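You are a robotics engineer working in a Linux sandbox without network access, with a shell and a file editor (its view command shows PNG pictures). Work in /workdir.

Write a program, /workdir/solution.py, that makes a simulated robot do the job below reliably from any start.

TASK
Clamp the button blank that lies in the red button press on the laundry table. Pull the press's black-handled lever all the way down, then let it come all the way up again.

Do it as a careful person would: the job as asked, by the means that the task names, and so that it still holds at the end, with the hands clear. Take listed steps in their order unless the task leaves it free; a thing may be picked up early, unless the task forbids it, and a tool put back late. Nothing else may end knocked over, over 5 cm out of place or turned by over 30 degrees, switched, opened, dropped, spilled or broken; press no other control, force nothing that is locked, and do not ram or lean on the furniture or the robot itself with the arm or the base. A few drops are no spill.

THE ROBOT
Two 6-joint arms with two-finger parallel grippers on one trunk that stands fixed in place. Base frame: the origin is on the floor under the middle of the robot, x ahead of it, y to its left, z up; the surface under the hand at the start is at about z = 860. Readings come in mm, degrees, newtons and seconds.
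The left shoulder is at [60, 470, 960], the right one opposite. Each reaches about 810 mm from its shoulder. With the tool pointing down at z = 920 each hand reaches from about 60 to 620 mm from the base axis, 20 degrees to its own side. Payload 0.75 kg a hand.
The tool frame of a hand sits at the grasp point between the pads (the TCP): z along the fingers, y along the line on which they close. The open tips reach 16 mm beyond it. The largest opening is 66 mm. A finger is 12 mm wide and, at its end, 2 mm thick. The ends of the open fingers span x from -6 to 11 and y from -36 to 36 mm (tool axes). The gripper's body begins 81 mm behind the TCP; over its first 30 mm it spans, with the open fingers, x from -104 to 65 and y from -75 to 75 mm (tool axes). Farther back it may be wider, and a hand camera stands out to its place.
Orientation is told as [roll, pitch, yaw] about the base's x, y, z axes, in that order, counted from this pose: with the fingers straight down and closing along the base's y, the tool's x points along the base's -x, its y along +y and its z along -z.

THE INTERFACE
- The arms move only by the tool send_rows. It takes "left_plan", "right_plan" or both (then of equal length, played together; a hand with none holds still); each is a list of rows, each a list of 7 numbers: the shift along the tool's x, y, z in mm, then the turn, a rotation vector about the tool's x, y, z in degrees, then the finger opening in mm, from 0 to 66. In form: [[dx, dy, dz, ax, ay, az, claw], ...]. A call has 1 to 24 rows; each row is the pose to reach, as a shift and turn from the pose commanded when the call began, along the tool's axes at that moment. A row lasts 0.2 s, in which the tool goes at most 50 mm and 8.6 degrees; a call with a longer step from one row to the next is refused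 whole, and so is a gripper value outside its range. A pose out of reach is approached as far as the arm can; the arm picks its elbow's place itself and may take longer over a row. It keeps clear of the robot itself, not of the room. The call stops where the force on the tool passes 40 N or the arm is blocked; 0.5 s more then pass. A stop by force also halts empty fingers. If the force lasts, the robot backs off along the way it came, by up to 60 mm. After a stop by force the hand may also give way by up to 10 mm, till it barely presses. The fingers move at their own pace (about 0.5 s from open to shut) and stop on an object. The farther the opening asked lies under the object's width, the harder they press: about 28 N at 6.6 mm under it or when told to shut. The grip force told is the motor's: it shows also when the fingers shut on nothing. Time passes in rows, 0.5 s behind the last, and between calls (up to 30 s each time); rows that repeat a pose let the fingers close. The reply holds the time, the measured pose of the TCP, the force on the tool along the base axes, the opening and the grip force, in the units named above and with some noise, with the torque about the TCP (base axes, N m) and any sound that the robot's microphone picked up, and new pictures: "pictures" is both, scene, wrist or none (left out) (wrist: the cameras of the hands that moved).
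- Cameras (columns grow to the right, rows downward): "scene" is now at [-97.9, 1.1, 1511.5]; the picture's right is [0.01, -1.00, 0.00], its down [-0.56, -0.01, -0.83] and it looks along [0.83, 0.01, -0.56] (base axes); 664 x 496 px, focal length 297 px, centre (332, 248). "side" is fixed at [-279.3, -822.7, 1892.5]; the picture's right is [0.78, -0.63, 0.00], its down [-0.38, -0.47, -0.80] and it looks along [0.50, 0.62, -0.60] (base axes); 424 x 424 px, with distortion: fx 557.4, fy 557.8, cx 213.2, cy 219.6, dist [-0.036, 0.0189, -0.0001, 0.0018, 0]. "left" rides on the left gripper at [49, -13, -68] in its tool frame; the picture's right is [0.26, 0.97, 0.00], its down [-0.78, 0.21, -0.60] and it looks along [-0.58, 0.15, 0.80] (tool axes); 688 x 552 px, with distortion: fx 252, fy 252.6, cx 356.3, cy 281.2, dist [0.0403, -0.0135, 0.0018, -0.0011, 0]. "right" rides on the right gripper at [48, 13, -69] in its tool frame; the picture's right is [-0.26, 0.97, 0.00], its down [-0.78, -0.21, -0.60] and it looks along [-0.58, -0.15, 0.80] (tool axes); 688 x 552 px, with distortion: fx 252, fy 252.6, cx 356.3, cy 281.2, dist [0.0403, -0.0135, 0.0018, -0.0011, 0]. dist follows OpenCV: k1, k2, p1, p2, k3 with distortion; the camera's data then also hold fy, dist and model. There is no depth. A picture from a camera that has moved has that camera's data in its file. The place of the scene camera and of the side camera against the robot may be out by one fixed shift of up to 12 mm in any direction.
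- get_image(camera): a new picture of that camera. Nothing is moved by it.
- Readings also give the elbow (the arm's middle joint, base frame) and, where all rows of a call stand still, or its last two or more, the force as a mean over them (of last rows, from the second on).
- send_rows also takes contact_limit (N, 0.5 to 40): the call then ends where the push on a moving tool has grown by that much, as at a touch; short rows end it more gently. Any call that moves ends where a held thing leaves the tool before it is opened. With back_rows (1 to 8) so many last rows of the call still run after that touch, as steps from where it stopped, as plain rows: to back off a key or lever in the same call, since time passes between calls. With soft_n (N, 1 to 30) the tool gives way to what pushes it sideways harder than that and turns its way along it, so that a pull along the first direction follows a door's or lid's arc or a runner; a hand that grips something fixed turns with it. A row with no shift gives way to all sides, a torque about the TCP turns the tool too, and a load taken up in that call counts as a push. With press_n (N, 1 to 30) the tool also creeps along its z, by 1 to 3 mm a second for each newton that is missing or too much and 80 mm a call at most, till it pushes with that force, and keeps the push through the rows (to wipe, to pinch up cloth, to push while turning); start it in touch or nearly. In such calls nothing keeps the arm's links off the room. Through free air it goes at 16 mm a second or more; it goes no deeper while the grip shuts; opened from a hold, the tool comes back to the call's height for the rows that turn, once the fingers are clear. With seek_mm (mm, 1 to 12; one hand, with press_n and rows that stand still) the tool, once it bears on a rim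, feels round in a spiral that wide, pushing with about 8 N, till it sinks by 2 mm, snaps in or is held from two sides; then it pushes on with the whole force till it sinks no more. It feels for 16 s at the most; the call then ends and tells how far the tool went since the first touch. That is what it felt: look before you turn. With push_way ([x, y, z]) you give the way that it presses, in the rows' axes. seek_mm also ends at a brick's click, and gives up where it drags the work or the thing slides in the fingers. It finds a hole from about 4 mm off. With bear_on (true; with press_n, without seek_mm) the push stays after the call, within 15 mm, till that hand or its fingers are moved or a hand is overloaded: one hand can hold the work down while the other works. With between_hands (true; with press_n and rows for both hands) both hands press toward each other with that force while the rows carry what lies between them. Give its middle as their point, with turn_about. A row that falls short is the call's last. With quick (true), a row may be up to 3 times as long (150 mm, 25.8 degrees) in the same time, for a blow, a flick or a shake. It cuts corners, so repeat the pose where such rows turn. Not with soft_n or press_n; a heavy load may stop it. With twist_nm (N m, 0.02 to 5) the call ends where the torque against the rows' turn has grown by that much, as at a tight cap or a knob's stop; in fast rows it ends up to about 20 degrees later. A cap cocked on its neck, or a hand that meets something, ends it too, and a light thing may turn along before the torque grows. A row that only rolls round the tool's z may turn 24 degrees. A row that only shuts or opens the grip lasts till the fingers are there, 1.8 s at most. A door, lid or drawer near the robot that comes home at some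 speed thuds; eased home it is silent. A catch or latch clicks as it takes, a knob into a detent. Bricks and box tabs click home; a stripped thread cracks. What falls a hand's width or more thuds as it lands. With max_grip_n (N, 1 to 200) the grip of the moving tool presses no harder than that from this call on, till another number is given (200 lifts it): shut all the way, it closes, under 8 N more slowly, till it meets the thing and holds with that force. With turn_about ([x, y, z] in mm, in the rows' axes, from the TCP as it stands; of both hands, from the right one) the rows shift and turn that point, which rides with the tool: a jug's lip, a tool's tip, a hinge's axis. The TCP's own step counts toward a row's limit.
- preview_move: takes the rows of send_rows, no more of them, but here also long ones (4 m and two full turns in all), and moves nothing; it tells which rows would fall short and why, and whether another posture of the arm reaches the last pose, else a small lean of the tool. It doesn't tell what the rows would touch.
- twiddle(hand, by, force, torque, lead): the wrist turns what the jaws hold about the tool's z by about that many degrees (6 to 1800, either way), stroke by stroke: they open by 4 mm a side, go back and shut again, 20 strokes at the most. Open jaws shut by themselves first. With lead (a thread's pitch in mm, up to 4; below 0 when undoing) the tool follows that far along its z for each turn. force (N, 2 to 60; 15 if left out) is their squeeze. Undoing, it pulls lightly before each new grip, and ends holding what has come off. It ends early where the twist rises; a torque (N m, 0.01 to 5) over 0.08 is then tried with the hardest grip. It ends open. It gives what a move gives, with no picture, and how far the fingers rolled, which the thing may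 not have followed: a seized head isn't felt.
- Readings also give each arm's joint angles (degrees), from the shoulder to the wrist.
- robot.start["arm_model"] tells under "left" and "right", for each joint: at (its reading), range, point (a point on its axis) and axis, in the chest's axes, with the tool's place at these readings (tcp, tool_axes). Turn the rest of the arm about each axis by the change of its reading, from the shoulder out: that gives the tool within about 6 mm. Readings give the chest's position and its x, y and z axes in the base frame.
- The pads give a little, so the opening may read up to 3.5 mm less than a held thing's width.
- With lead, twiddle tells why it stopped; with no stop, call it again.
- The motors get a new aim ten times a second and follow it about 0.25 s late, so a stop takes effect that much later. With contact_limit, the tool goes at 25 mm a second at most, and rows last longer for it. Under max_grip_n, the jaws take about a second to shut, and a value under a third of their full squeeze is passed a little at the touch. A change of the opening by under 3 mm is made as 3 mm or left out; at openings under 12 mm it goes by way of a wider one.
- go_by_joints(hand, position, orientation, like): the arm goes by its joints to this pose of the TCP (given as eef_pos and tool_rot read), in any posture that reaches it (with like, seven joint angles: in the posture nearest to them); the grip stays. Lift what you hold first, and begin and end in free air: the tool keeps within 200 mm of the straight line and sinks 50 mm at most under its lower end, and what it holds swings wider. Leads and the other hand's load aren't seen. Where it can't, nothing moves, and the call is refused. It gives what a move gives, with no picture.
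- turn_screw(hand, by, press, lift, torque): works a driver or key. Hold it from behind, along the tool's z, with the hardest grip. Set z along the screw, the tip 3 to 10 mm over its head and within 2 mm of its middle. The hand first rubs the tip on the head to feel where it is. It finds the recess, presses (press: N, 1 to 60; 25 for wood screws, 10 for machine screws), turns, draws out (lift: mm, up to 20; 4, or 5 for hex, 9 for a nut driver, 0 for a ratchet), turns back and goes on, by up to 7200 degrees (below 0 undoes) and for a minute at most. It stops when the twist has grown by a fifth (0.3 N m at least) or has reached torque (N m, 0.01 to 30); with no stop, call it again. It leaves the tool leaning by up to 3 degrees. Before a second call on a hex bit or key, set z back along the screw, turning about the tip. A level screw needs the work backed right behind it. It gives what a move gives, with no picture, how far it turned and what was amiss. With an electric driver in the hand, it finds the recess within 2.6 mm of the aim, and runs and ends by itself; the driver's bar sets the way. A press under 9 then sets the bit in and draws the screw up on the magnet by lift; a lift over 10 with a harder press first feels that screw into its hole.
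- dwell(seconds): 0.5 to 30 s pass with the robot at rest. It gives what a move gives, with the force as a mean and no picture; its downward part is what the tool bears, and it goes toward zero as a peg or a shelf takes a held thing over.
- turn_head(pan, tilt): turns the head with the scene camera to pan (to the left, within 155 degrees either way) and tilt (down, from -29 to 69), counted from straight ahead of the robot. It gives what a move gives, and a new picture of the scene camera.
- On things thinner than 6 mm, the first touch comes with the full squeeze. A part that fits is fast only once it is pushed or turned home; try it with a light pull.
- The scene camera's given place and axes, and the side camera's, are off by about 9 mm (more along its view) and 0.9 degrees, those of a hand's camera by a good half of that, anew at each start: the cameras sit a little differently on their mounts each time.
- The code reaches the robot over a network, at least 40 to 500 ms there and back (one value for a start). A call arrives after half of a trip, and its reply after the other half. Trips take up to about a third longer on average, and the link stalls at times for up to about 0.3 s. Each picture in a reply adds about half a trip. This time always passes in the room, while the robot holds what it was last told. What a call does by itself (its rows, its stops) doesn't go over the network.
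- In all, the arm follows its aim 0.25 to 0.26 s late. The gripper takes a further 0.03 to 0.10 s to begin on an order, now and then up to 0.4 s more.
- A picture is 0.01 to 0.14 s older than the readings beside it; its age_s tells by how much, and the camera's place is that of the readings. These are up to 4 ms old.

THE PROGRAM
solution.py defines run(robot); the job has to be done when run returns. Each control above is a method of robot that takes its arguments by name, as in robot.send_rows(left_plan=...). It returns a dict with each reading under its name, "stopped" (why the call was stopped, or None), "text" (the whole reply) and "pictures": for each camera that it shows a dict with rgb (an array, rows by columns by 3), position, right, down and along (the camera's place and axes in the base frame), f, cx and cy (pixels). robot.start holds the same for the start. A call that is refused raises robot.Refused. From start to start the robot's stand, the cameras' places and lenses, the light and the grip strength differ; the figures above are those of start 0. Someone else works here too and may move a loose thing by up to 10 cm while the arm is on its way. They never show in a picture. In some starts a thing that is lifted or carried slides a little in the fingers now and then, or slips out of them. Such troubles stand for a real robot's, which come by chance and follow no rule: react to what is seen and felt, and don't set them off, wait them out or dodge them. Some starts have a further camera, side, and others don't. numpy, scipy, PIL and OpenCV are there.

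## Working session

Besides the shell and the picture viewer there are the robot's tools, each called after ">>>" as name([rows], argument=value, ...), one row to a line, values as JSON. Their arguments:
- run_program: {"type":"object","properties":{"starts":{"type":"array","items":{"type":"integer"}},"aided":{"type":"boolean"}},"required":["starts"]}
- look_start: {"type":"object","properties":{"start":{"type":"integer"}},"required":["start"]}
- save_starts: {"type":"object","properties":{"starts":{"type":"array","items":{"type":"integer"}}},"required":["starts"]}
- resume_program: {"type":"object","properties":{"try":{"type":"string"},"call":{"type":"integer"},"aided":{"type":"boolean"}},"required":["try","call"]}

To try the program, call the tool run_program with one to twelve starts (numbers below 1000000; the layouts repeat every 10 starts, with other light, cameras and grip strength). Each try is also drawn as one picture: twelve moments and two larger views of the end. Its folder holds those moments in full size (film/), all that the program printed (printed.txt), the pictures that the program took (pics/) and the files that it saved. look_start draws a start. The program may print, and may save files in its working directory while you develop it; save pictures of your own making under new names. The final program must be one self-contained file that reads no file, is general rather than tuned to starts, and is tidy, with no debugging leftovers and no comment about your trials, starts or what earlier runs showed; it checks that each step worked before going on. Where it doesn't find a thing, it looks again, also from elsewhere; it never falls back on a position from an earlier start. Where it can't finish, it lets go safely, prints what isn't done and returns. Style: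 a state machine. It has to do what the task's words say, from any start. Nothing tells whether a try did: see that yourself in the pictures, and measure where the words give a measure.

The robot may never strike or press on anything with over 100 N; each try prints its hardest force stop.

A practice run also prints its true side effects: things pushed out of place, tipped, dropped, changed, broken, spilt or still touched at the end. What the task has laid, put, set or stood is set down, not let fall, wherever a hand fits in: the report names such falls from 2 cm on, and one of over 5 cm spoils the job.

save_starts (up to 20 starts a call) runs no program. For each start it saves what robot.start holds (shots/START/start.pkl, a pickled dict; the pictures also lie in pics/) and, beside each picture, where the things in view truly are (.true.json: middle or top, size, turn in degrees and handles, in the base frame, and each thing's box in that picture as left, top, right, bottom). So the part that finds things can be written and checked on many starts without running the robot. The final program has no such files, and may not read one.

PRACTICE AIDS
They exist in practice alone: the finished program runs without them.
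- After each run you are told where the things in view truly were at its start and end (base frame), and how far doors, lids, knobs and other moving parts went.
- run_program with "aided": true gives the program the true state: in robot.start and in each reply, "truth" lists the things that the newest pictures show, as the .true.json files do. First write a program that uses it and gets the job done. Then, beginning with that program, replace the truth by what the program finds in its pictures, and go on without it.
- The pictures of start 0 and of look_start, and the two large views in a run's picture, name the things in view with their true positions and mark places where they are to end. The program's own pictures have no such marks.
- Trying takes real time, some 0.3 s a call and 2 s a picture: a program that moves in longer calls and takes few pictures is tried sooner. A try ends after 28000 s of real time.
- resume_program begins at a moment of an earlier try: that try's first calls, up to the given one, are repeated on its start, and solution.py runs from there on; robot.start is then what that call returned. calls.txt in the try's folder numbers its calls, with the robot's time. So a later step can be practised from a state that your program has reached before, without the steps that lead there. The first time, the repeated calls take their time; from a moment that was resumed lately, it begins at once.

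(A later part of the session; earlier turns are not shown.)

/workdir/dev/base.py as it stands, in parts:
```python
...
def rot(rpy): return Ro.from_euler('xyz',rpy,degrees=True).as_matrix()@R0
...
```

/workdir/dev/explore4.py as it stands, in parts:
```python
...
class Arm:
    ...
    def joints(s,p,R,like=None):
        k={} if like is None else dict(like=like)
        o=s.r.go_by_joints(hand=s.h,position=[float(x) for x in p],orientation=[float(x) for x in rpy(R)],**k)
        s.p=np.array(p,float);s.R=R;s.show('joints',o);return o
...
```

View /workdir/dev/t.png

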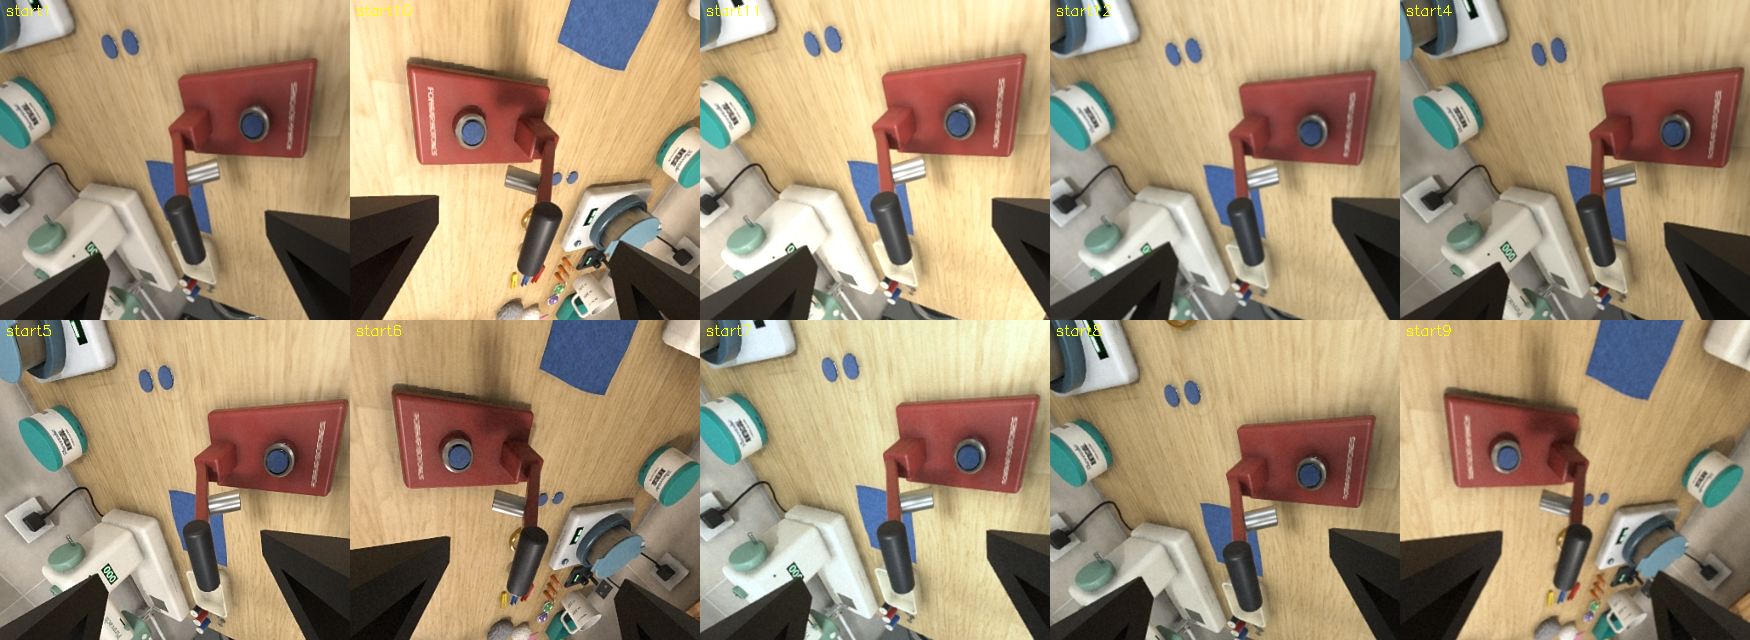

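View /workdir/dev/z.png

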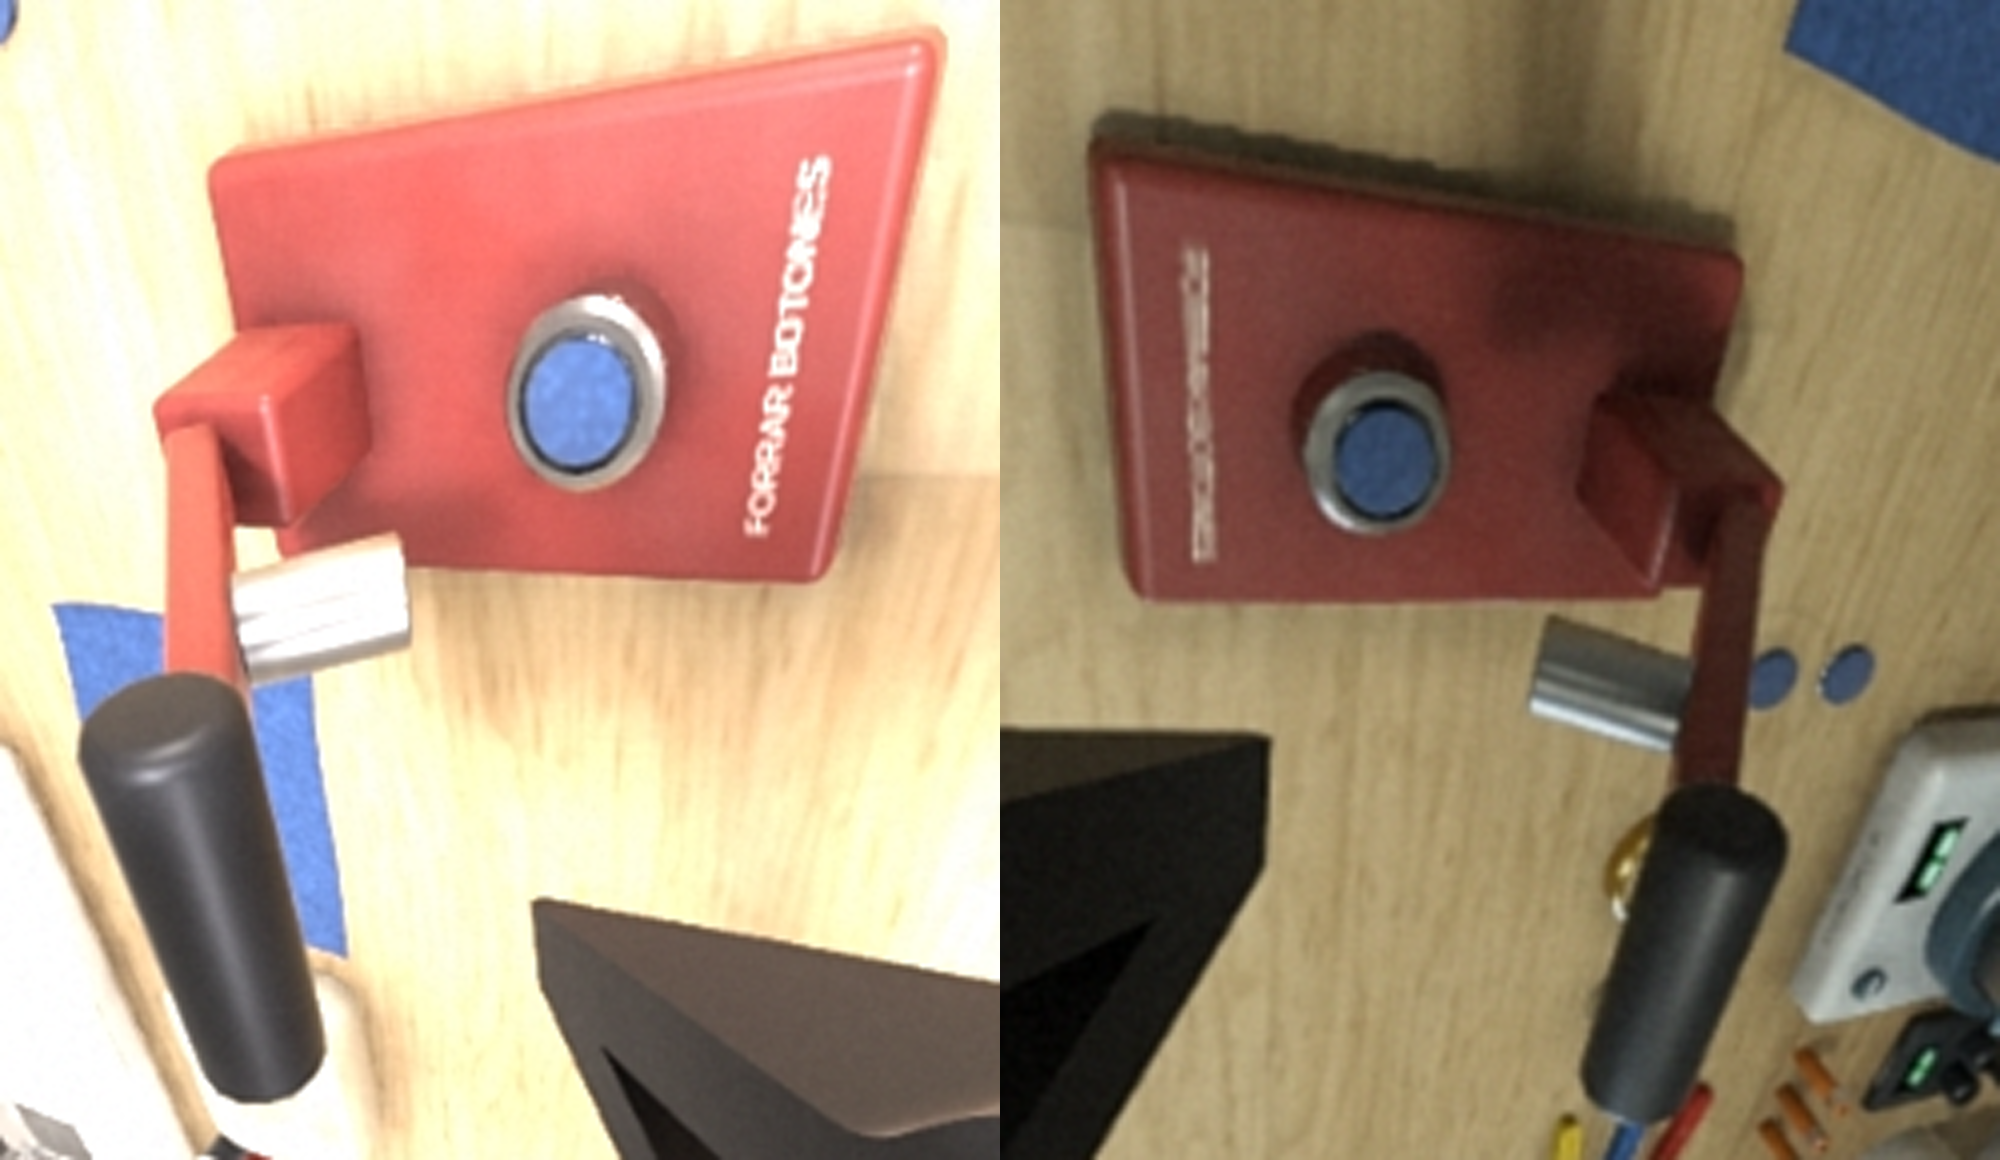

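```bash
cd /workdir; cat > dev/vision.py <<'E'
from dataclasses import dataclass
from itertools import product

import cv2
import numpy as np
from scipy.ndimage import map_coordinates
from scipy.optimize import least_squares
from scipy.spatial.transform import Rotation

TABLE_Z = 860.0
# Shape of the press, in mm and degrees. Its frame stands on the table under the
# hinge, with x from the handle towards the hinge and y along the hinge.
HINGE = np.array([0.0, 0.0, 77.0])
LEVER_LENGTH = 175.0
LEVER_UP = 55.0
D = dict(bh=16., br=3., px=15., py=16., lw=8., lt=7., hr=11., hl=35., hc=3., kr=12., pr=11., dr=20., dh=31.)
PLATE_MIDDLE, PLATE_HALF = -60.0, (85.0, 50.0)
DIE_X, BLANK_Z = -85.0, 35.0


def turn(axis, degrees):
    return Rotation.from_rotvec(np.multiply(axis, degrees), degrees=True).as_matrix()


X, Y, Z = np.eye(3)


def box(middle, half, rounding=2.0):
    """Surface points of a box with rounded edges."""
    ball = np.array([d for d in product((-1, 0, 1), repeat=3) if any(d)], float)
    ball *= rounding / np.linalg.norm(ball, axis=1, keepdims=True)
    corners = np.array(list(product((-1, 1), repeat=3))) * (np.array(half) - rounding)
    return (corners[:, None] + ball).reshape(-1, 3) + middle


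def cylinder(middle, axis, radius, half, rounding=0.0):
    """Surface points of a cylinder whose axis is square to x."""
    angles = np.linspace(0, 2 * np.pi, 24, endpoint=False)[:, None]
    ring = np.cos(angles) * X + np.sin(angles) * np.cross(axis, X)
    profile = ((radius, half - rounding), (radius - rounding, half))
    return np.vstack([ring * r + end * h * axis for r, h in profile for end in (-1, 1)]) + middle


@dataclass
class Part:
    colour: str
    on_lever: bool
    points: np.ndarray


def parts():
  return {
    "plate": Part("red", False, box((PLATE_MIDDLE, 0, D['bh']/2), (*PLATE_HALF, D['bh']/2), D['br'])),
    "post": Part("red", False, box((0, 0, 42), (D['px'], D['py'], 26))),
    "blank": Part("blue", False, cylinder((DIE_X, 0, BLANK_Z), Z, D['kr'], 0)),
    "bar": Part("red", True, box((-85, 0, 0), (85, D['lw'], D['lt']))),
    "punch": Part("", True, cylinder((DIE_X, 0, -24), Z, D['pr'], 18)),
    "handle": Part("black", True, cylinder((-LEVER_LENGTH, 0, 0), Y, D['hr'], D['hl'], D['hc'])),
  }
PARTS = parts()


@dataclass
class Press:
    """Where the press stands, and how far its lever is raised."""
    origin: np.ndarray
    yaw: float
    lever: float = LEVER_UP

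    @property
    def axes(self):
        return turn(Z, self.yaw)

    def place(self, points, on_lever=False):
        if on_lever:
            points = points @ turn(Y, self.lever).T + HINGE
        return points @ self.axes.T + self.origin

    @property
    def handle(self):
        return self.place(-LEVER_LENGTH * X, on_lever=True)


class View:
    """A picture with its camera model and maps of the press's colours."""

    def __init__(self, picture):
        self.position = np.array(picture["position"], float)
        self.axes = np.array([picture["right"], picture["down"], picture["along"]], float)
        self.focal = np.array([picture["f"], picture.get("fy", picture["f"])], float)
        self.centre = np.array([picture["cx"], picture["cy"]], float) - 0.5
        self.distortion = picture.get("dist", np.zeros(5))
        r, g, b = cv2.split(cv2.GaussianBlur(picture["rgb"].astype(np.float32), (0, 0), 0.7))
        self.maps = {
            "red": np.clip((r - g - np.maximum(g - b, 0)) / (r + g + 20) / 0.3, 0, 1),
            "blue": np.clip((b - r) / (b + r + 20) / 0.25, 0, 1),
            "black": -np.log(np.maximum(np.maximum(r, g), b) + 30) / 0.6,
        }

    def project(self, points):
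        local = (points - self.position) @ self.axes.T
        x, y = np.moveaxis(np.clip(local[..., :2] / np.maximum(local[..., 2:], 1), -2, 2), -1, 0)
        k1, k2, p1, p2, k3 = self.distortion
        r2 = np.minimum(x * x + y * y, 3.5)
        radial = 1 + r2 * (k1 + r2 * (k2 + r2 * k3))
        u = x * radial + 2 * p1 * x * y + p2 * (r2 + 2 * x * x)
        v = y * radial + 2 * p2 * x * y + p1 * (r2 + 2 * y * y)
        return np.stack([u, v], -1) * self.focal + self.centre

    def sample(self, colour, pixels):
        """Strength of a colour at these pixels; NaN outside the picture."""
        rows_columns = np.moveaxis(pixels[..., ::-1], -1, 0)
        return map_coordinates(self.maps[colour], rows_columns, order=1, cval=np.nan)


def search_table(view, cell=4.0):
    """Rough pose of the press: the best match to a red plate with a blue blank on it."""
    xs, ys = np.meshgrid(np.arange(200, 900, cell), np.arange(-700, 700, cell), indexing="ij")

    def top_view(colour, height):
        points = np.stack([xs, ys, np.full_like(xs, TABLE_Z + height)], -1)
        return np.nan_to_num(view.sample(colour, view.project(points)))

    red, blue = top_view("red", D['bh']), top_view("blue", BLANK_Z)
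    span = np.arange(-32, 33) * cell
    offsets = np.stack(np.meshgrid(span, span, indexing="ij"), -1)
    best_score, best = 0.0, None
    for yaw in range(-180, 180, 5):
        local = offsets @ turn(Z, yaw)[:2, :2]
        beyond = (np.abs(local) - PLATE_HALF).max(-1)
        plate, rim = beyond < 0, (beyond > 6) & (beyond < 26)
        blank = np.linalg.norm(local - (DIE_X - PLATE_MIDDLE, 0), axis=-1) < 12
        score = cv2.filter2D(red, -1, plate / plate.sum() - rim / rim.sum())
        score *= 1 + cv2.filter2D(blue, -1, blank / blank.sum())
        peak = np.unravel_index(score.argmax(), score.shape)
        if score[peak] > best_score:
            middle = np.array([xs[peak], ys[peak], TABLE_Z])
            best_score, best = score[peak], Press(middle - PLATE_MIDDLE * turn(Z, yaw) @ X, yaw)
    return best, best_score


def outline(part, pixels, spacing):
    """Points along a part's outline in the picture, with their outward normals."""
    hull = cv2.convexHull(pixels.astype(np.float32), returnPoints=False)[:, 0]
    ring = np.append(hull, hull[0])
    sides = np.diff(pixels[ring], axis=0)
    lengths = np.linalg.norm(sides, axis=1) + 1e-9
    ends = np.append(0, np.cumsum(lengths))
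    marks = np.arange(spacing / 2, ends[-1], spacing)
    side = np.searchsorted(ends, marks) - 1
    share = ((marks - ends[side]) / lengths[side])[:, None]
    points = part.points[ring[side]] * (1 - share) + part.points[ring[side + 1]] * share
    return points, sides[side, ::-1] * (1, -1) / lengths[side, None]


def find_edges(view, colour, pixels, normals, reach):
    """Offset along each normal at which the colour ends, and how clearly (0 to 1)."""
    steps = np.arange(-reach - 2, reach + 2.1, 0.5)
    profile = view.sample(colour, pixels[:, None] + steps[:, None] * normals[:, None])
    drop = np.nan_to_num(profile[:, :-8] + profile[:, 2:-6] - profile[:, 6:-2] - profile[:, 8:]) / 2
    steps = steps[4:-4]
    peak = (drop * (1 - 0.4 * (steps / reach) ** 2)).argmax(1)
    near = np.clip(drop, 0, None) ** 4 * (np.abs(steps - steps[peak, None]) <= 2) + 1e-12
    return near @ steps / near.sum(1), np.clip(drop[np.arange(len(peak)), peak], 0, 1)


@dataclass
class Sighting:
    press: Press
    tilt: np.ndarray
    support: dict


def fit_press(view, guess, anchor, tilt_sd, lever_sd=0.3, debug=None):
    """Fit the press's outlines to the picture, letting the camera tilt about `anchor`."""
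    def unpack(state):
        return Press(state[:3], state[3], state[4]), turn(np.append(state[5:], 0), 1)

    def project(state, part, points):
        press, tilt = unpack(state)
        return view.project((press.place(points, part.on_lever) - anchor) @ tilt + anchor)

    def match(state, names, reach):
        shapes = {name: project(state, part, part.points) for name, part in PARTS.items()}
        hulls = {name: cv2.convexHull(shape.astype(np.float32)) for name, shape in shapes.items()}
        edges = {}
        for name in names:
            part = PARTS[name]
            points, normals = outline(part, shapes[name], cv2.arcLength(hulls[name], True) / (20 if name == 'blank' else 60))
            pixels = project(state, part, points)
            covers = list(PARTS)[list(PARTS).index(name) + 1:] + (['plate'] if name in ('post', 'bar') else [])+ (['post'] if name in ('bar',) else [])
            free = np.array([all(cv2.pointPolygonTest(hulls[c], tuple(p), True) < -1.5 for c in covers) for p in pixels])
            free &= np.isfinite(view.sample(part.colour, pixels))
            if free.any():
                offsets, clarity = find_edges(view, part.colour, pixels[free], normals[free], reach)
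                edges[name] = (points[free], normals[free], pixels[free] + offsets[:, None] * normals[free], clarity)
        return edges

    def misses(state, name, edge):
        points, normals, found, _ = edge
        return ((project(state, PARTS[name], points) - found) * normals).sum(1)

    prior = np.array([*guess.origin[:2], TABLE_Z, guess.yaw, LEVER_UP, 0, 0])
    spread = np.array([100, 100, 5, 30, lever_sd, tilt_sd, tilt_sd])
    state = prior.copy()
    scale = view.focal[0] / np.linalg.norm(guess.origin - view.position)
    body = ("plate", "blank")
    whole = ("plate", "blank", "post", "bar", "handle")
    for names, reach_mm in ((body, 16), (body, 10), (body, 6), (whole, 22), (whole, 12), (whole, 7), (whole, 4), (whole, 4)):
        reach = max(2, round(reach_mm * scale))
        edges = match(state, names, reach)

        def residuals(trial):
            terms = [(trial - prior) / spread]
            for name, edge in edges.items():
                miss = misses(trial, name, edge)
                terms.append(0.5 * edge[3] * miss / (1 + (miss / (0.3 * reach)) ** 2) ** 0.4)
            return np.concatenate(terms)

        state = least_squares(residuals, state, max_nfev=8).x
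    support = {name: float(np.mean((np.abs(misses(state, name, edge)) < 1.5) & (edge[3] > 0.25))) for name, edge in edges.items()}
    if debug is not None:
        debug.update(edges=edges, state=state, shapes={n: project(state, p, p.points) for n, p in PARTS.items()}, cost=float((residuals(state)[7:] ** 2).sum()), misses={n: misses(state, n, e) for n, e in edges.items()})
    return Sighting(*unpack(state), support)
E
cat > dev/vtest.py <<'E'
import sys,glob,json,time,numpy as np,cv2
sys.path.insert(0,'dev')
import vision as V
np.set_printoptions(precision=1,suppress=True,linewidth=200)
def load(f):
    p=json.load(open(f[:-4]+'.json'));p['rgb']=cv2.cvtColor(cv2.imread(f),cv2.COLOR_BGR2RGB);return p
def truth(f):
    import re
    n=int(re.search(r'start(\d+)|shots/(\d+)',f).group(1) or re.search(r'shots/(\d+)',f).group(1))%10
    return np.array([[535,40,860],[585,-10,860],[535,-10,860]][n%3],float)
def one(f):
    p=load(f);v=V.View(p);g,sc=V.search_table(v);d={}
    wrist='left' in f or 'right' in f
    s=V.fit_press(v,g,v.position,4 if wrist else 1,debug=d)
    return p,v,g,sc,s,d
def draw(p,d,size=420):
    a=np.vstack(list(d['shapes'].values()));c=(a.min(0)+a.max(0))/2;h=(a.max(0)-a.min(0)).max()/2*1.15;k=size/2/h
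    M=np.array([[k,0,size/2-k*c[0]],[0,k,size/2-k*c[1]]])
    im=cv2.warpAffine(cv2.cvtColor(p['rgb'],cv2.COLOR_RGB2BGR),M,(size,size),flags=cv2.INTER_CUBIC)
    for n,sh in d['shapes'].items():
        cv2.polylines(im,[(cv2.convexHull((sh*k+M[:,2]).astype(np.float32))*16).astype(np.int32)],True,(0,255,0),1,cv2.LINE_AA,4)
    return im
if __name__=='__main__':
    ims=[]
    for f in sys.argv[1:]:
        t=time.time();p,v,g,sc,s,d=one(f);T=truth(f)
        print(f[5:-4],'sc %.2f'%sc,'g',g.origin[:2]-T[:2],g.yaw,'fit',s.press.origin-T,'yaw %.1f'%s.press.yaw,'tilt',d['state'][5:],'h',s.press.handle-V.Press(T,0).handle,' '.join('%s %.2f'%(k[:2],x) for k,x in s.support.items()),'%.1fs'%(time.time()-t))
        ims.append(draw(p,d))
    ims=ims[:12]
    while len(ims)%4: ims.append(ims[0]*0)
    cv2.imwrite('dev/t.png',np.vstack([np.hstack(ims[i:i+4]) for i in range(0,len(ims),4)]))
E
python dev/vtest.py runs/007_start{1,6,7,9,10}/pics/002_*.png runs/004_start0/pics/003_left.png runs/004_start2/pics/003_right.png runs/002_start0/pics/003_left.png shots/{0,8}/pics/000_scene.png shots/{1,10}/pics/000_side.png
```

```text
007_start1/pics/002_right sc 1.47 g [15. -6.] 0 fit [3.6 2.  1.1] yaw -0.6 tilt [1.8 1.6] h [3.6 3.1 1.1] pl 0.38 bl 1.00 po 1.00 ba 0.96 ha 1.00 0.8s
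007_start6/pics/002_left sc 1.45 g [ 1. -4.] 0 fit [-7.6 -7.1  3.8] yaw -1.4 tilt [-0.4  1.4] h [-7.4 -4.6  3.9] pl 0.89 bl 0.75 po 0.93 ba 0.73 ha 0.98 0.8s
007_start7/pics/002_right sc 1.42 g [-9.2 -3.2] -5 fit [-9.6 -8.3  0.9] yaw -2.1 tilt [-1.4 -0.2] h [-9.5 -4.6  0.9] pl 0.54 bl 0.60 po 0.43 ba 0.64 ha 1.00 0.8s
007_start9/pics/002_left sc 1.34 g [ 1. -8.] 0 fit [ -1.6 -15.6  -4.5] yaw -1.8 tilt [-0.5  0.2] h [ -1.7 -12.4  -4.6] pl 0.35 bl 1.00 po 1.00 ba 0.86 ha 1.00 0.8s
007_start10/pics/002_left sc 1.39 g [13.  0.] 0 fit [-8.  -1.4  1.4] yaw -0.6 tilt [-0.7  3.2] h [-8.  -0.3  1.5] pl 0.41 bl 1.00 po 1.00 ba 1.00 ha 1.00 0.8s
004_start0/pics/003_left sc 1.19 g [17.  0.] 0 fit [-7.6 -2.2 -1.5] yaw -1.6 tilt [0.  4.6] h [-7.6  0.6 -1.5] pl 0.28 bl 0.65 po 0.86 ba 0.08 ha 0.88 0.8s
004_start2/pics/003_right sc 1.51 g [17. 14.] 0 fit [ 6.9 12.6 -5.1] yaw -1.2 tilt [-0.4  2.2] h [ 6.8 14.6 -5.1] pl 0.50 bl 0.50 po 0.86 ba 0.38 ha 1.00 0.8s
002_start0/pics/003_left sc 1.19 g [12.8 -9.2] -5 fit [-6.6 -6.6 -2.5] yaw -2.3 tilt [-0.4  4.6] h [-6.5 -2.6 -2.5] pl 0.71 bl 0.45 po 0.60 ba 0.58 ha 0.88 0.8s
/0/pics/000_scene sc 1.29 g [-23.  12.] 0 fit [-14.3  12.9   0.6] yaw 1.2 tilt [-0.1 -0.3] h [-14.1  10.7   0.8] pl 0.96 bl 1.00 po 1.00 ba 1.00 ha 1.00 0.8s
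/8/pics/000_scene sc 1.24 g [ 17. -10.] 0 fit [27.1 -9.8  0.2] yaw -0.6 tilt [ 0.1 -0.2] h [27.1 -8.7  0.2] pl 1.00 bl 1.00 po 1.00 ba 1.00 ha 1.00 0.8s
/1/pics/000_side sc 1.08 g [  3. -18.] 0 fit [ -5.3 -20.4   0.6] yaw -0.6 tilt [0.2 0.3] h [ -5.3 -19.4   0.5] pl 1.00 bl 1.00 po 1.00 ba 1.00 ha 1.00 0.7s
/10/pics/000_side sc 1.01 g [  5. -12.] 0 fit [-4.3 22.  -0.7] yaw -0.5 tilt [0.6 0.2] h [-4.3 22.8 -0.7] pl 1.00 bl 1.00 po 1.00 ba 1.00 ha 1.00 0.7s
```

View /workdir/dev/t.png

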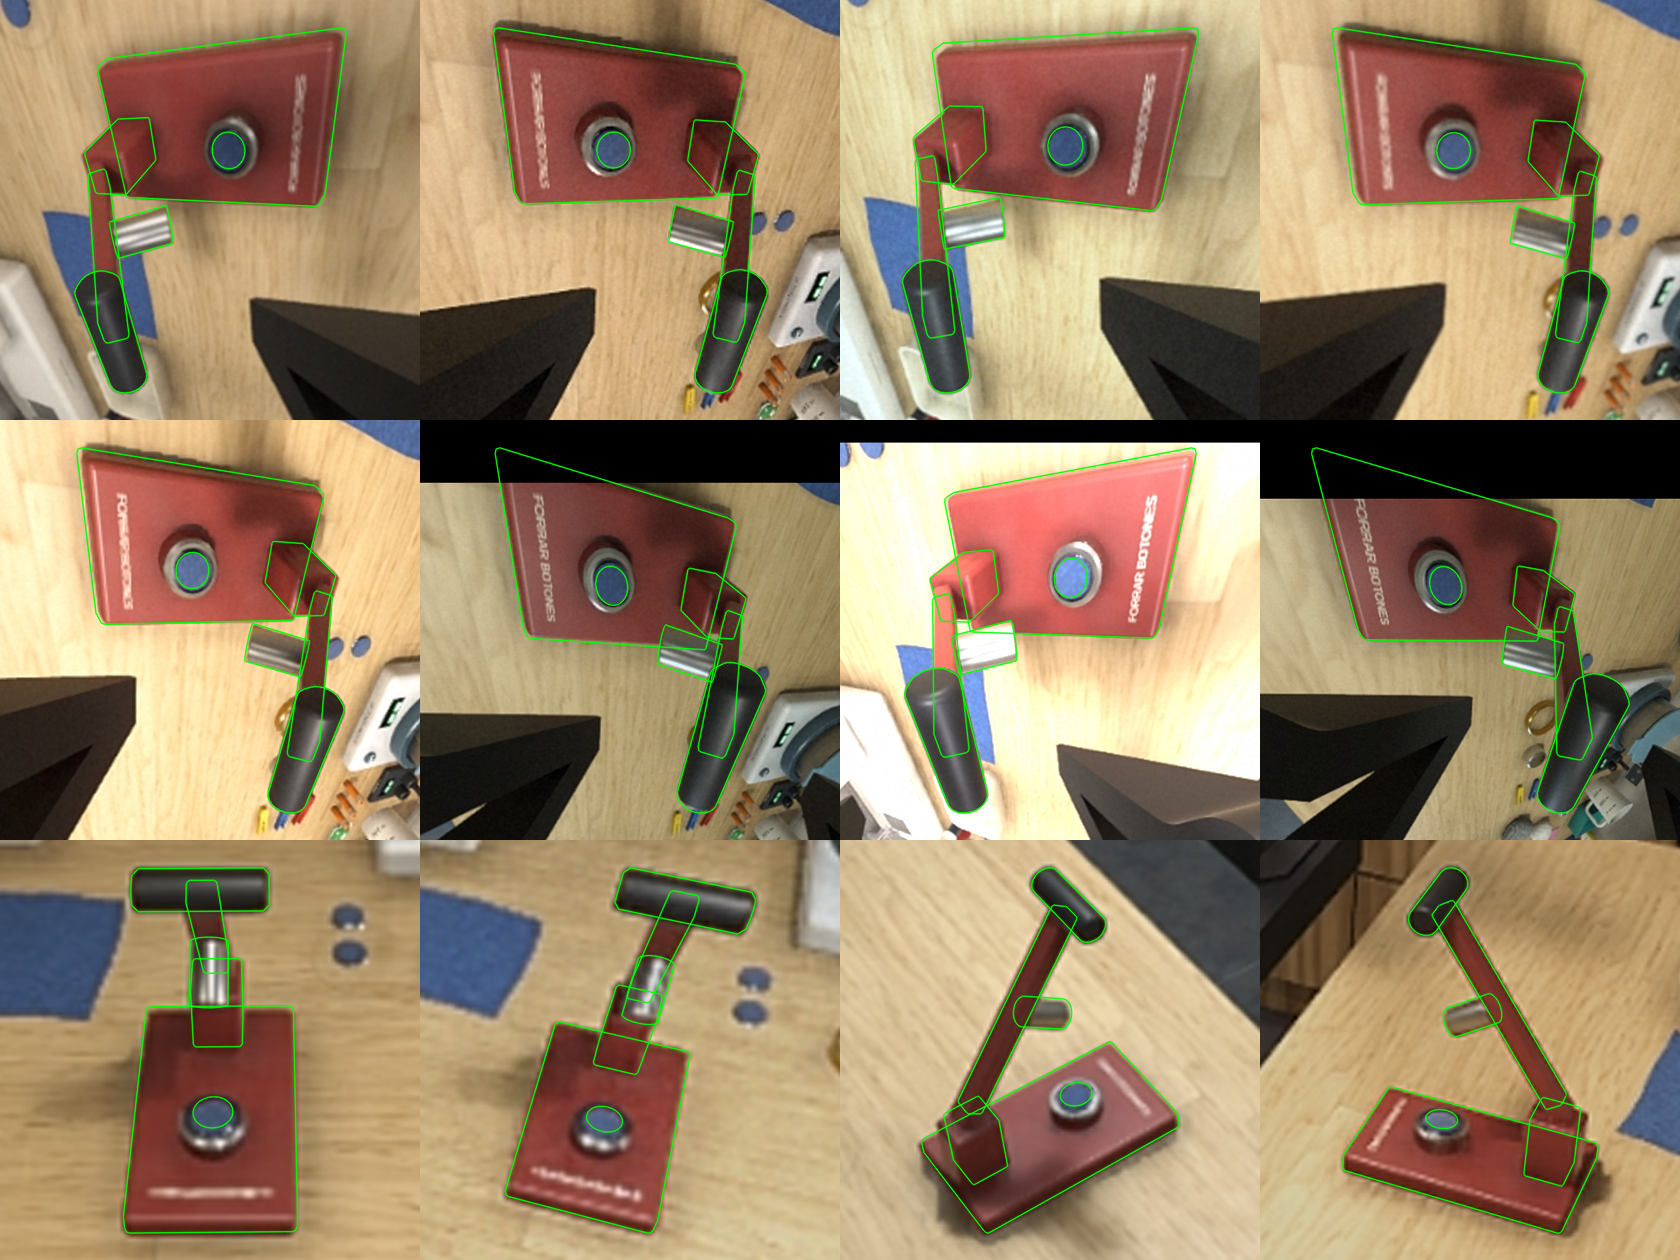

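```bash
cd /workdir; cat > dev/calib.py <<'E'
import sys,glob,numpy as np,cv2
sys.path.insert(0,'dev')
import vision as V, vtest as T
from scipy.optimize import least_squares
fs=sorted(glob.glob('runs/007*/pics/002_*.png'))+['runs/004_start0/pics/003_left.png','runs/004_start2/pics/003_right.png','runs/002_start0/pics/003_left.png','runs/004_start2/pics/002_right.png']
data=[]
for f in fs:
    p,v,g,sc,s,d=T.one(f);data.append((v,d['state'],d['edges']))
names=['bh','br','px','py','lw','lt','hr','hl','hc','kr']
x0=np.r_[[V.D[n] for n in names],0,0,0,35,np.concatenate([d[1][[0,1,2,3,5,6]] for d in data])]
n=len(names)
def res(x):
    V.D.update(zip(names,x[:n]));V.BLANK_Z=x[n+3];P=V.parts();bias=dict(zip(('red','blue','black'),x[n:n+3]));out=[(x[:n]-x0[:n])/5,x[n:n+3]/.3]
    for i,(v,st,edges) in enumerate(data):
        s=x[n+4+6*i:n+10+6*i];pr=V.Press(s[:3],s[3]);tilt=V.turn(np.append(s[4:],0),1)
        for k,(pts,nor,found,cl) in edges.items():
            px=v.project((pr.place(P[k].points,P[k].on_lever)-v.position)@tilt+v.position)
            out.append(cl*((found*nor).sum(1)-(nor@px.T).max(1)-bias[P[k].colour]))
    return np.concatenate(out)
print(np.sqrt(np.mean(res(x0)**2)))
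r=least_squares(res,x0,loss='soft_l1',f_scale=.5,max_nfev=25)
print(np.sqrt(np.mean(r.fun**2)),dict(zip(names+['rb','bb','kb','bz'],r.x[:n+4].round(2))))
print(r.x[n+4:].reshape(-1,6))
E
python dev/calib.py
```

```text
0.6058740159223365
0.23922689494092458 {'bh': np.float64(17.52), 'br': np.float64(3.89), 'px': np.float64(18.24), 'py': np.float64(15.64), 'lw': np.float64(7.23), 'lt': np.float64(7.33), 'hr': np.float64(11.52), 'hl': np.float64(34.28), 'hc': np.float64(2.3), 'kr': np.float64(13.06), 'rb': np.float64(-1.18), 'bb': np.float64(-0.11), 'kb': np.float64(-0.49), 'bz': np.float64(34.4)}
[[588.3  -8.5 860.5  -0.5   1.6   1.8]
 [526.6  38.6 860.7  -0.9  -0.5   3.4]
 [579.1 -15.3 860.4  -0.5   1.3   2. ]
 [534.2  -5.1 851.6  -0.6   0.3   0.6]
 [588.2 -12.3 859.4   1.   -0.9  -3. ]
 [533.8 -12.4 857.3   0.6  -2.5  -3. ]
 [527.8  34.  864.8  -1.4  -0.3   1.1]
 [576.4 -17.9 860.7  -1.7  -1.7  -0.5]
 [521.2  -7.9 867.    0.2  -3.1   2.1]
 [533.   24.  853.6  -2.1  -0.3   0.5]
 [529.8  36.5 857.1  -1.6  -0.3   4.2]
 [542.7   2.6 854.7  -1.2  -0.5   1.9]
 [529.7  33.1 857.6  -2.3  -0.4   4.1]
 [543.6  -0.6 856.1  -1.4  -0.5   1.9]]
```

```bash
cd /workdir; cat > dev/tips.py <<'E'
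import sys,pickle,numpy as np,cv2
sys.path.insert(0,'dev')
import vision as V
from base import rot
np.set_printoptions(precision=1,suppress=True,linewidth=200)
ims=[]
for i in (0,1,2,3,4,5,6,7):
  s=pickle.load(open(f'shots/{i}/start.pkl','rb'))
  h='right';p=s['pictures'][h];v=V.View(p);R=rot(s[h+'_tool_rot']);P=np.array(s[h+'_eef_pos'])
  pts=np.array([[x,y,16] for x in(-6,6) for y in(-33,33)]+[[0,33,0],[0,-33,0]],float)
  px=v.project(pts@R.T+P)
  im=cv2.resize(cv2.cvtColor(np.clip((p['rgb']/255.)**.6*255,0,255).astype(np.uint8),cv2.COLOR_RGB2BGR)[170:370,170:570],None,fx=2.2,fy=2.2,interpolation=cv2.INTER_CUBIC)
  for q in px: cv2.circle(im,tuple(((q+.5-170)*2.2).astype(int)),3,(0,255,0),-1)
  ims.append(im)
  print(i,R.T@(p['position']-P))
cv2.imwrite('dev/t.png',np.vstack([np.hstack(ims[i:i+2]) for i in range(0,8,2)]))
E
python dev/tips.py
```

```text
0 [ 48.6  12.4 -69.7]
1 [ 47.1  12.9 -69.6]
2 [ 45.6  11.3 -66.4]
3 [ 48.4  12.2 -69.5]
4 [ 48.2  12.4 -69.9]
5 [ 48.3  13.  -69.5]
6 [ 47.5  13.  -69.3]
7 [ 48.3  13.1 -69.5]
```

View /workdir/dev/t.png

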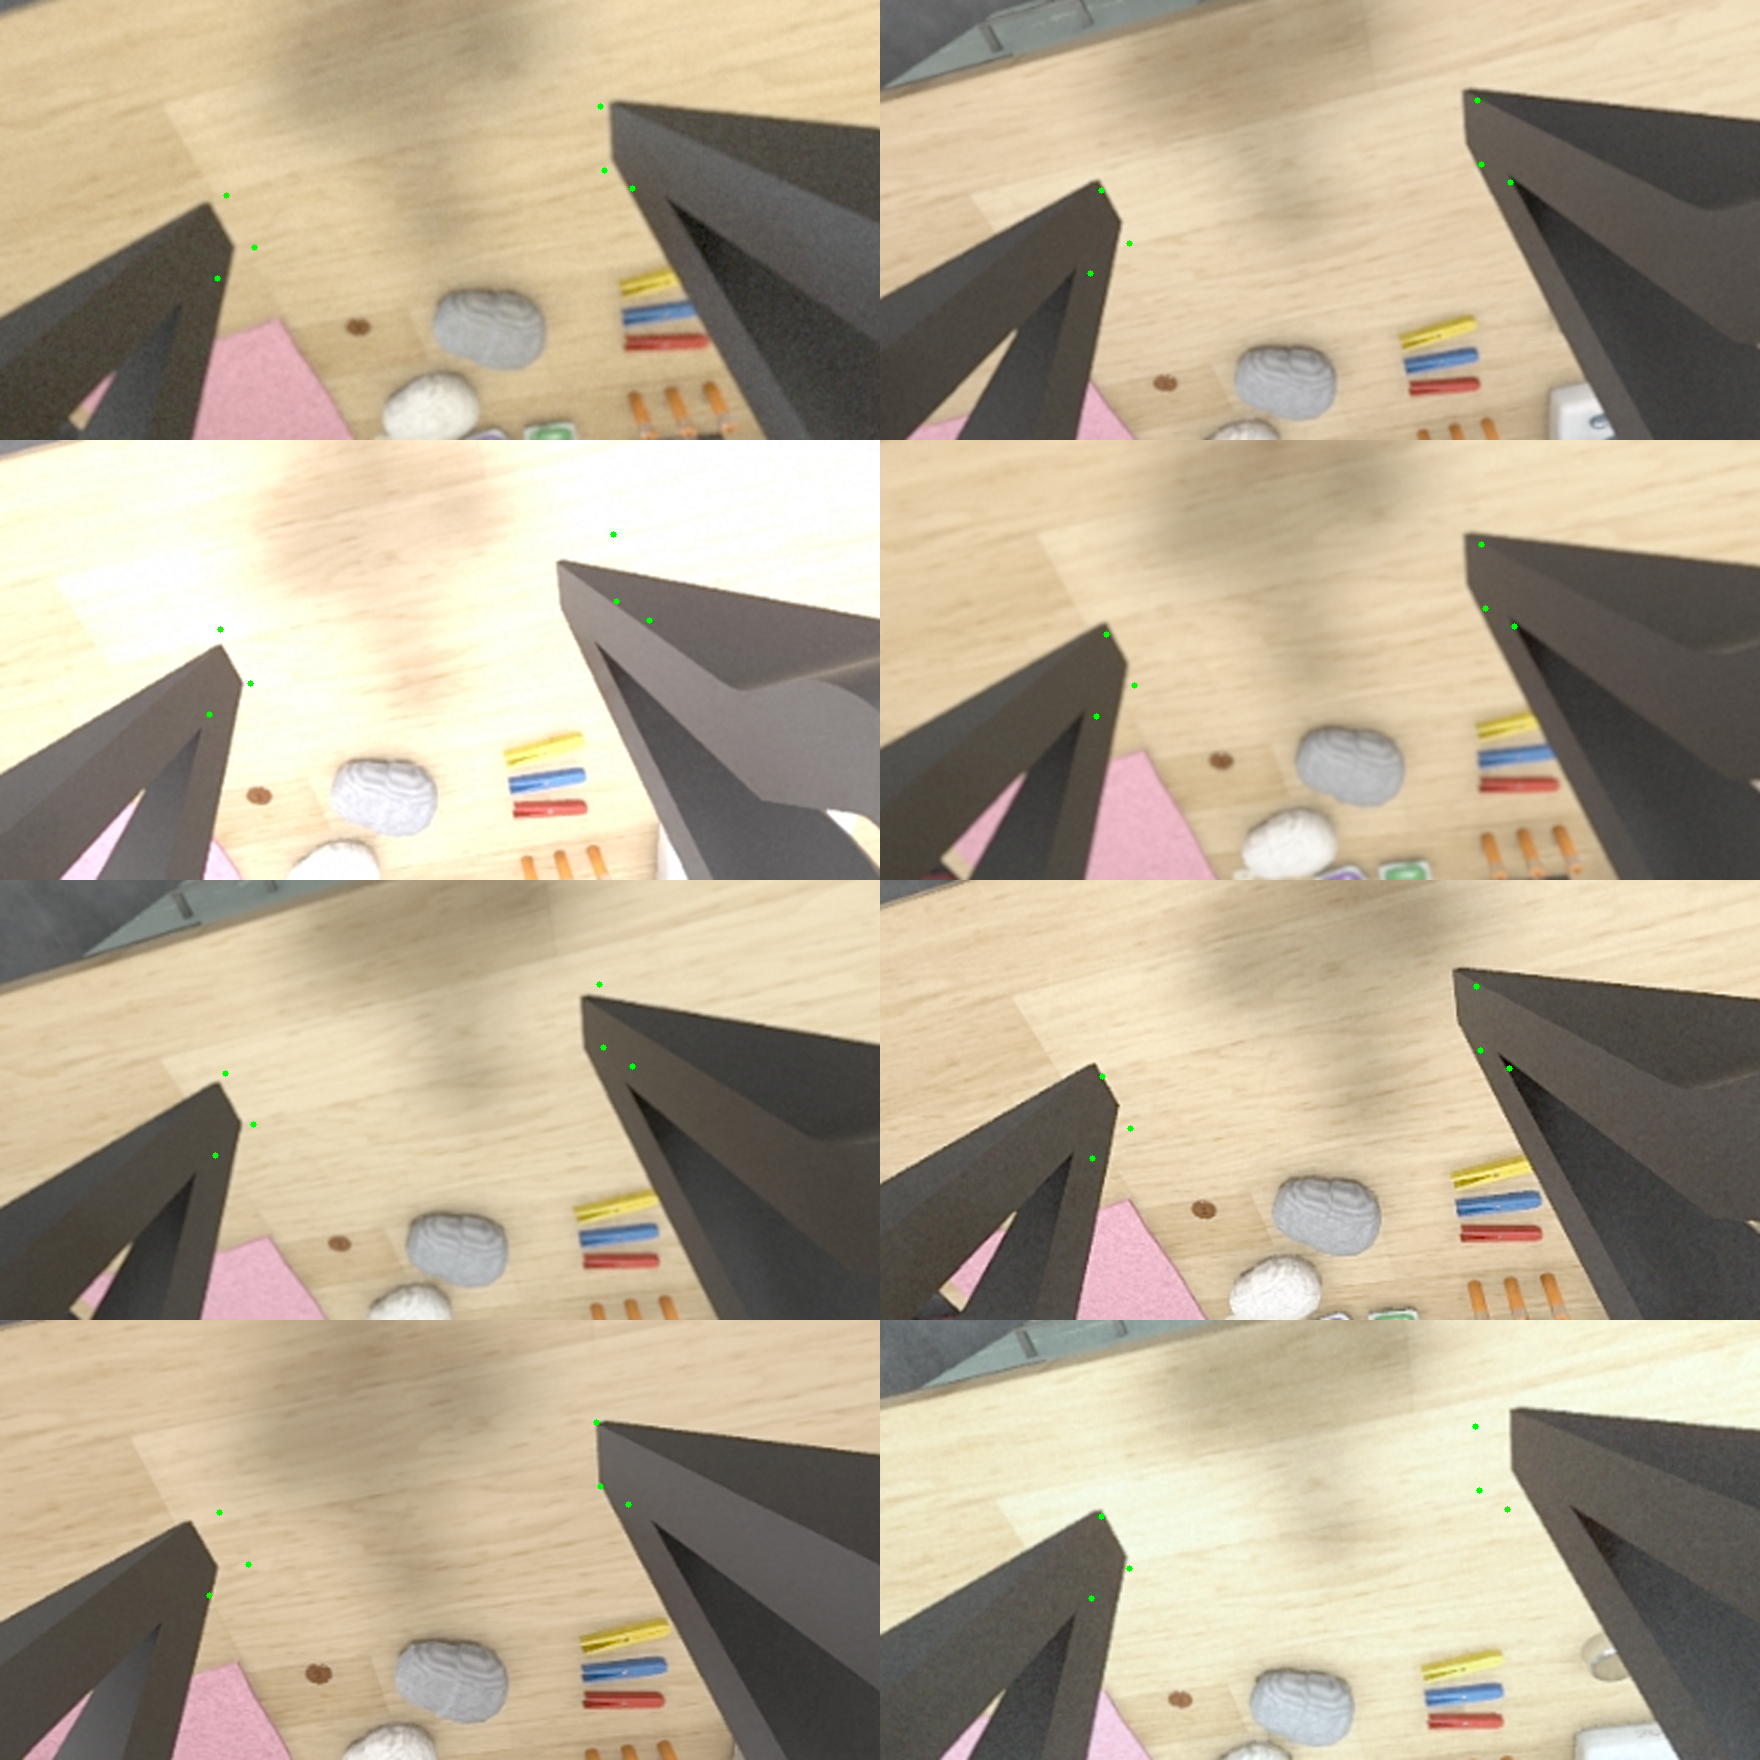

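```bash
cd /workdir; cat > dev/tipfit.py <<'E'
import sys,pickle,numpy as np,cv2
sys.path.insert(0,'dev')
import vision as V
from base import rot
from scipy.optimize import least_squares
np.set_printoptions(precision=1,suppress=True,linewidth=200)
data=[]
for i in range(60):
  s=pickle.load(open(f'shots/{i}/start.pkl','rb'))
  h='right';p=s['pictures'][h];v=V.View(p);R=rot(s[h+'_tool_rot']);P=np.array(s[h+'_eef_pos'])
  g=cv2.GaussianBlur(p['rgb'].max(2).astype(np.float32),(0,0),.7)
  wood=np.median(g[200:260,320:400]);m=(g<wood*.62).astype(np.uint8)
  n,lab=cv2.connectedComponents(m);tips=[]
  for seed,dirn in (((215,340),(.6,-.8)),((510,255),(-.85,-.5))):
    mm=(lab==lab[seed[1],seed[0]]).astype(np.uint8)
    c=max(cv2.findContours(mm,cv2.RETR_EXTERNAL,cv2.CHAIN_APPROX_NONE)[0],key=len)[:,0].astype(float)
    c=c[np.linalg.norm(c-seed,axis=1)<140];tip=c[(c@dirn).argmax()]
    tips.append(c[np.linalg.norm(c-tip,axis=1)<60][::2])
  data.append((v,R,P,tips))
def shape(x,side):
    B=np.array([x[0],x[1],x[2]]);C=np.array([x[3],33,x[4]])
    A=B+np.array([x[5],x[6],-30]);D=C+np.array([x[7],x[8],-30])
    return np.array([A,B,C,D])*[1,side,1]
def segd(q,a,b):
    t=np.clip((q-a)@(b-a)/((b-a)@(b-a)),0,1);return np.linalg.norm(q-a-t[:,None]*(b-a),axis=1)
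def r1(x,d,sh):
    v,R,P,tips=d;o=[sh/5]
    for side,q in zip((-1,1),tips):
        S=shape(x,side);S=np.vstack([S[1]+(S[0]-S[1])*1.5,S[1:3],S[2]+(S[3]-S[2])*2.5])
        px=v.project((S-sh)@R.T+P)
        o.append(np.min([segd(q,px[k],px[k+1]) for k in range(3)],0))
    return np.concatenate(o)
x=np.array([6,33,16,-4,16,3,15,-3,0.]);SH=np.zeros((60,3))
from scipy.sparse import lil_matrix
for it in range(3):
    for i,d in enumerate(data): SH[i]=least_squares(lambda sh:r1(x,d,sh),SH[i],loss='soft_l1').x
    ln=[len(r1(x,d,SH[0])) for d in data];sp=lil_matrix((sum(ln),9+180));o=0
    for i,l in enumerate(ln): sp[o:o+l,:9]=1;sp[o:o+l,9+3*i:12+3*i]=1;o+=l
    r=least_squares(lambda z:np.concatenate([r1(z[:9],d,z[9+3*i:12+3*i]) for i,d in enumerate(data)]),np.r_[x,SH.ravel()],jac_sparsity=sp,loss='soft_l1',max_nfev=30)
    x=r.x[:9];SH=r.x[9:].reshape(-1,3);print(x,np.median(np.abs(r.fun)),np.sqrt(np.mean(r.fun**2)),SH.mean(0),SH.std(0))
print(shape(x,1));print(SH[:13].T);print(np.abs(SH).max(0))
E
python dev/tipfit.py
```

```text
[  5.8  33.2  14.9  -3.9  14.3   5.   16.7 -11.4   3.1] 0.3534880730400074 5.32041000105116 [-2.9 -0.3 -0.5] [4.3 3.1 6. ]
[  5.8  33.2  14.9  -3.9  14.3   5.   16.7 -11.4   3.1] 0.3532206200707156 5.320543332430793 [-2.9 -0.3 -0.5] [4.3 3.1 6. ]
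[  5.8  33.2  14.9  -3.9  14.3   5.   16.7 -11.4   3.1] 0.35339502157216296 5.3204316671555745 [-2.9 -0.3 -0.5] [4.3 3.1 6. ]
[[ 10.8  49.9 -15.1]
 [  5.8  33.2  14.9]
 [ -3.9  33.   14.3]
 [-15.4  36.1 -15.7]]
[[ -3.5 -14.    7.7  -0.4   1.8  -1.1  -3.6  -4.5  -5.   -3.   -8.2  -5.4  -2.3]
 [ -0.1   7.1   6.9   1.5   2.9   2.    1.6  -3.8  -1.6  -0.7  -1.7  -6.1  -7.3]
 [  5.2  22.9 -11.7  -5.6  -2.5  -7.    5.9   4.7   5.3   3.2   0.9   1.3  -9.9]]
[14.   7.3 22.9]
```

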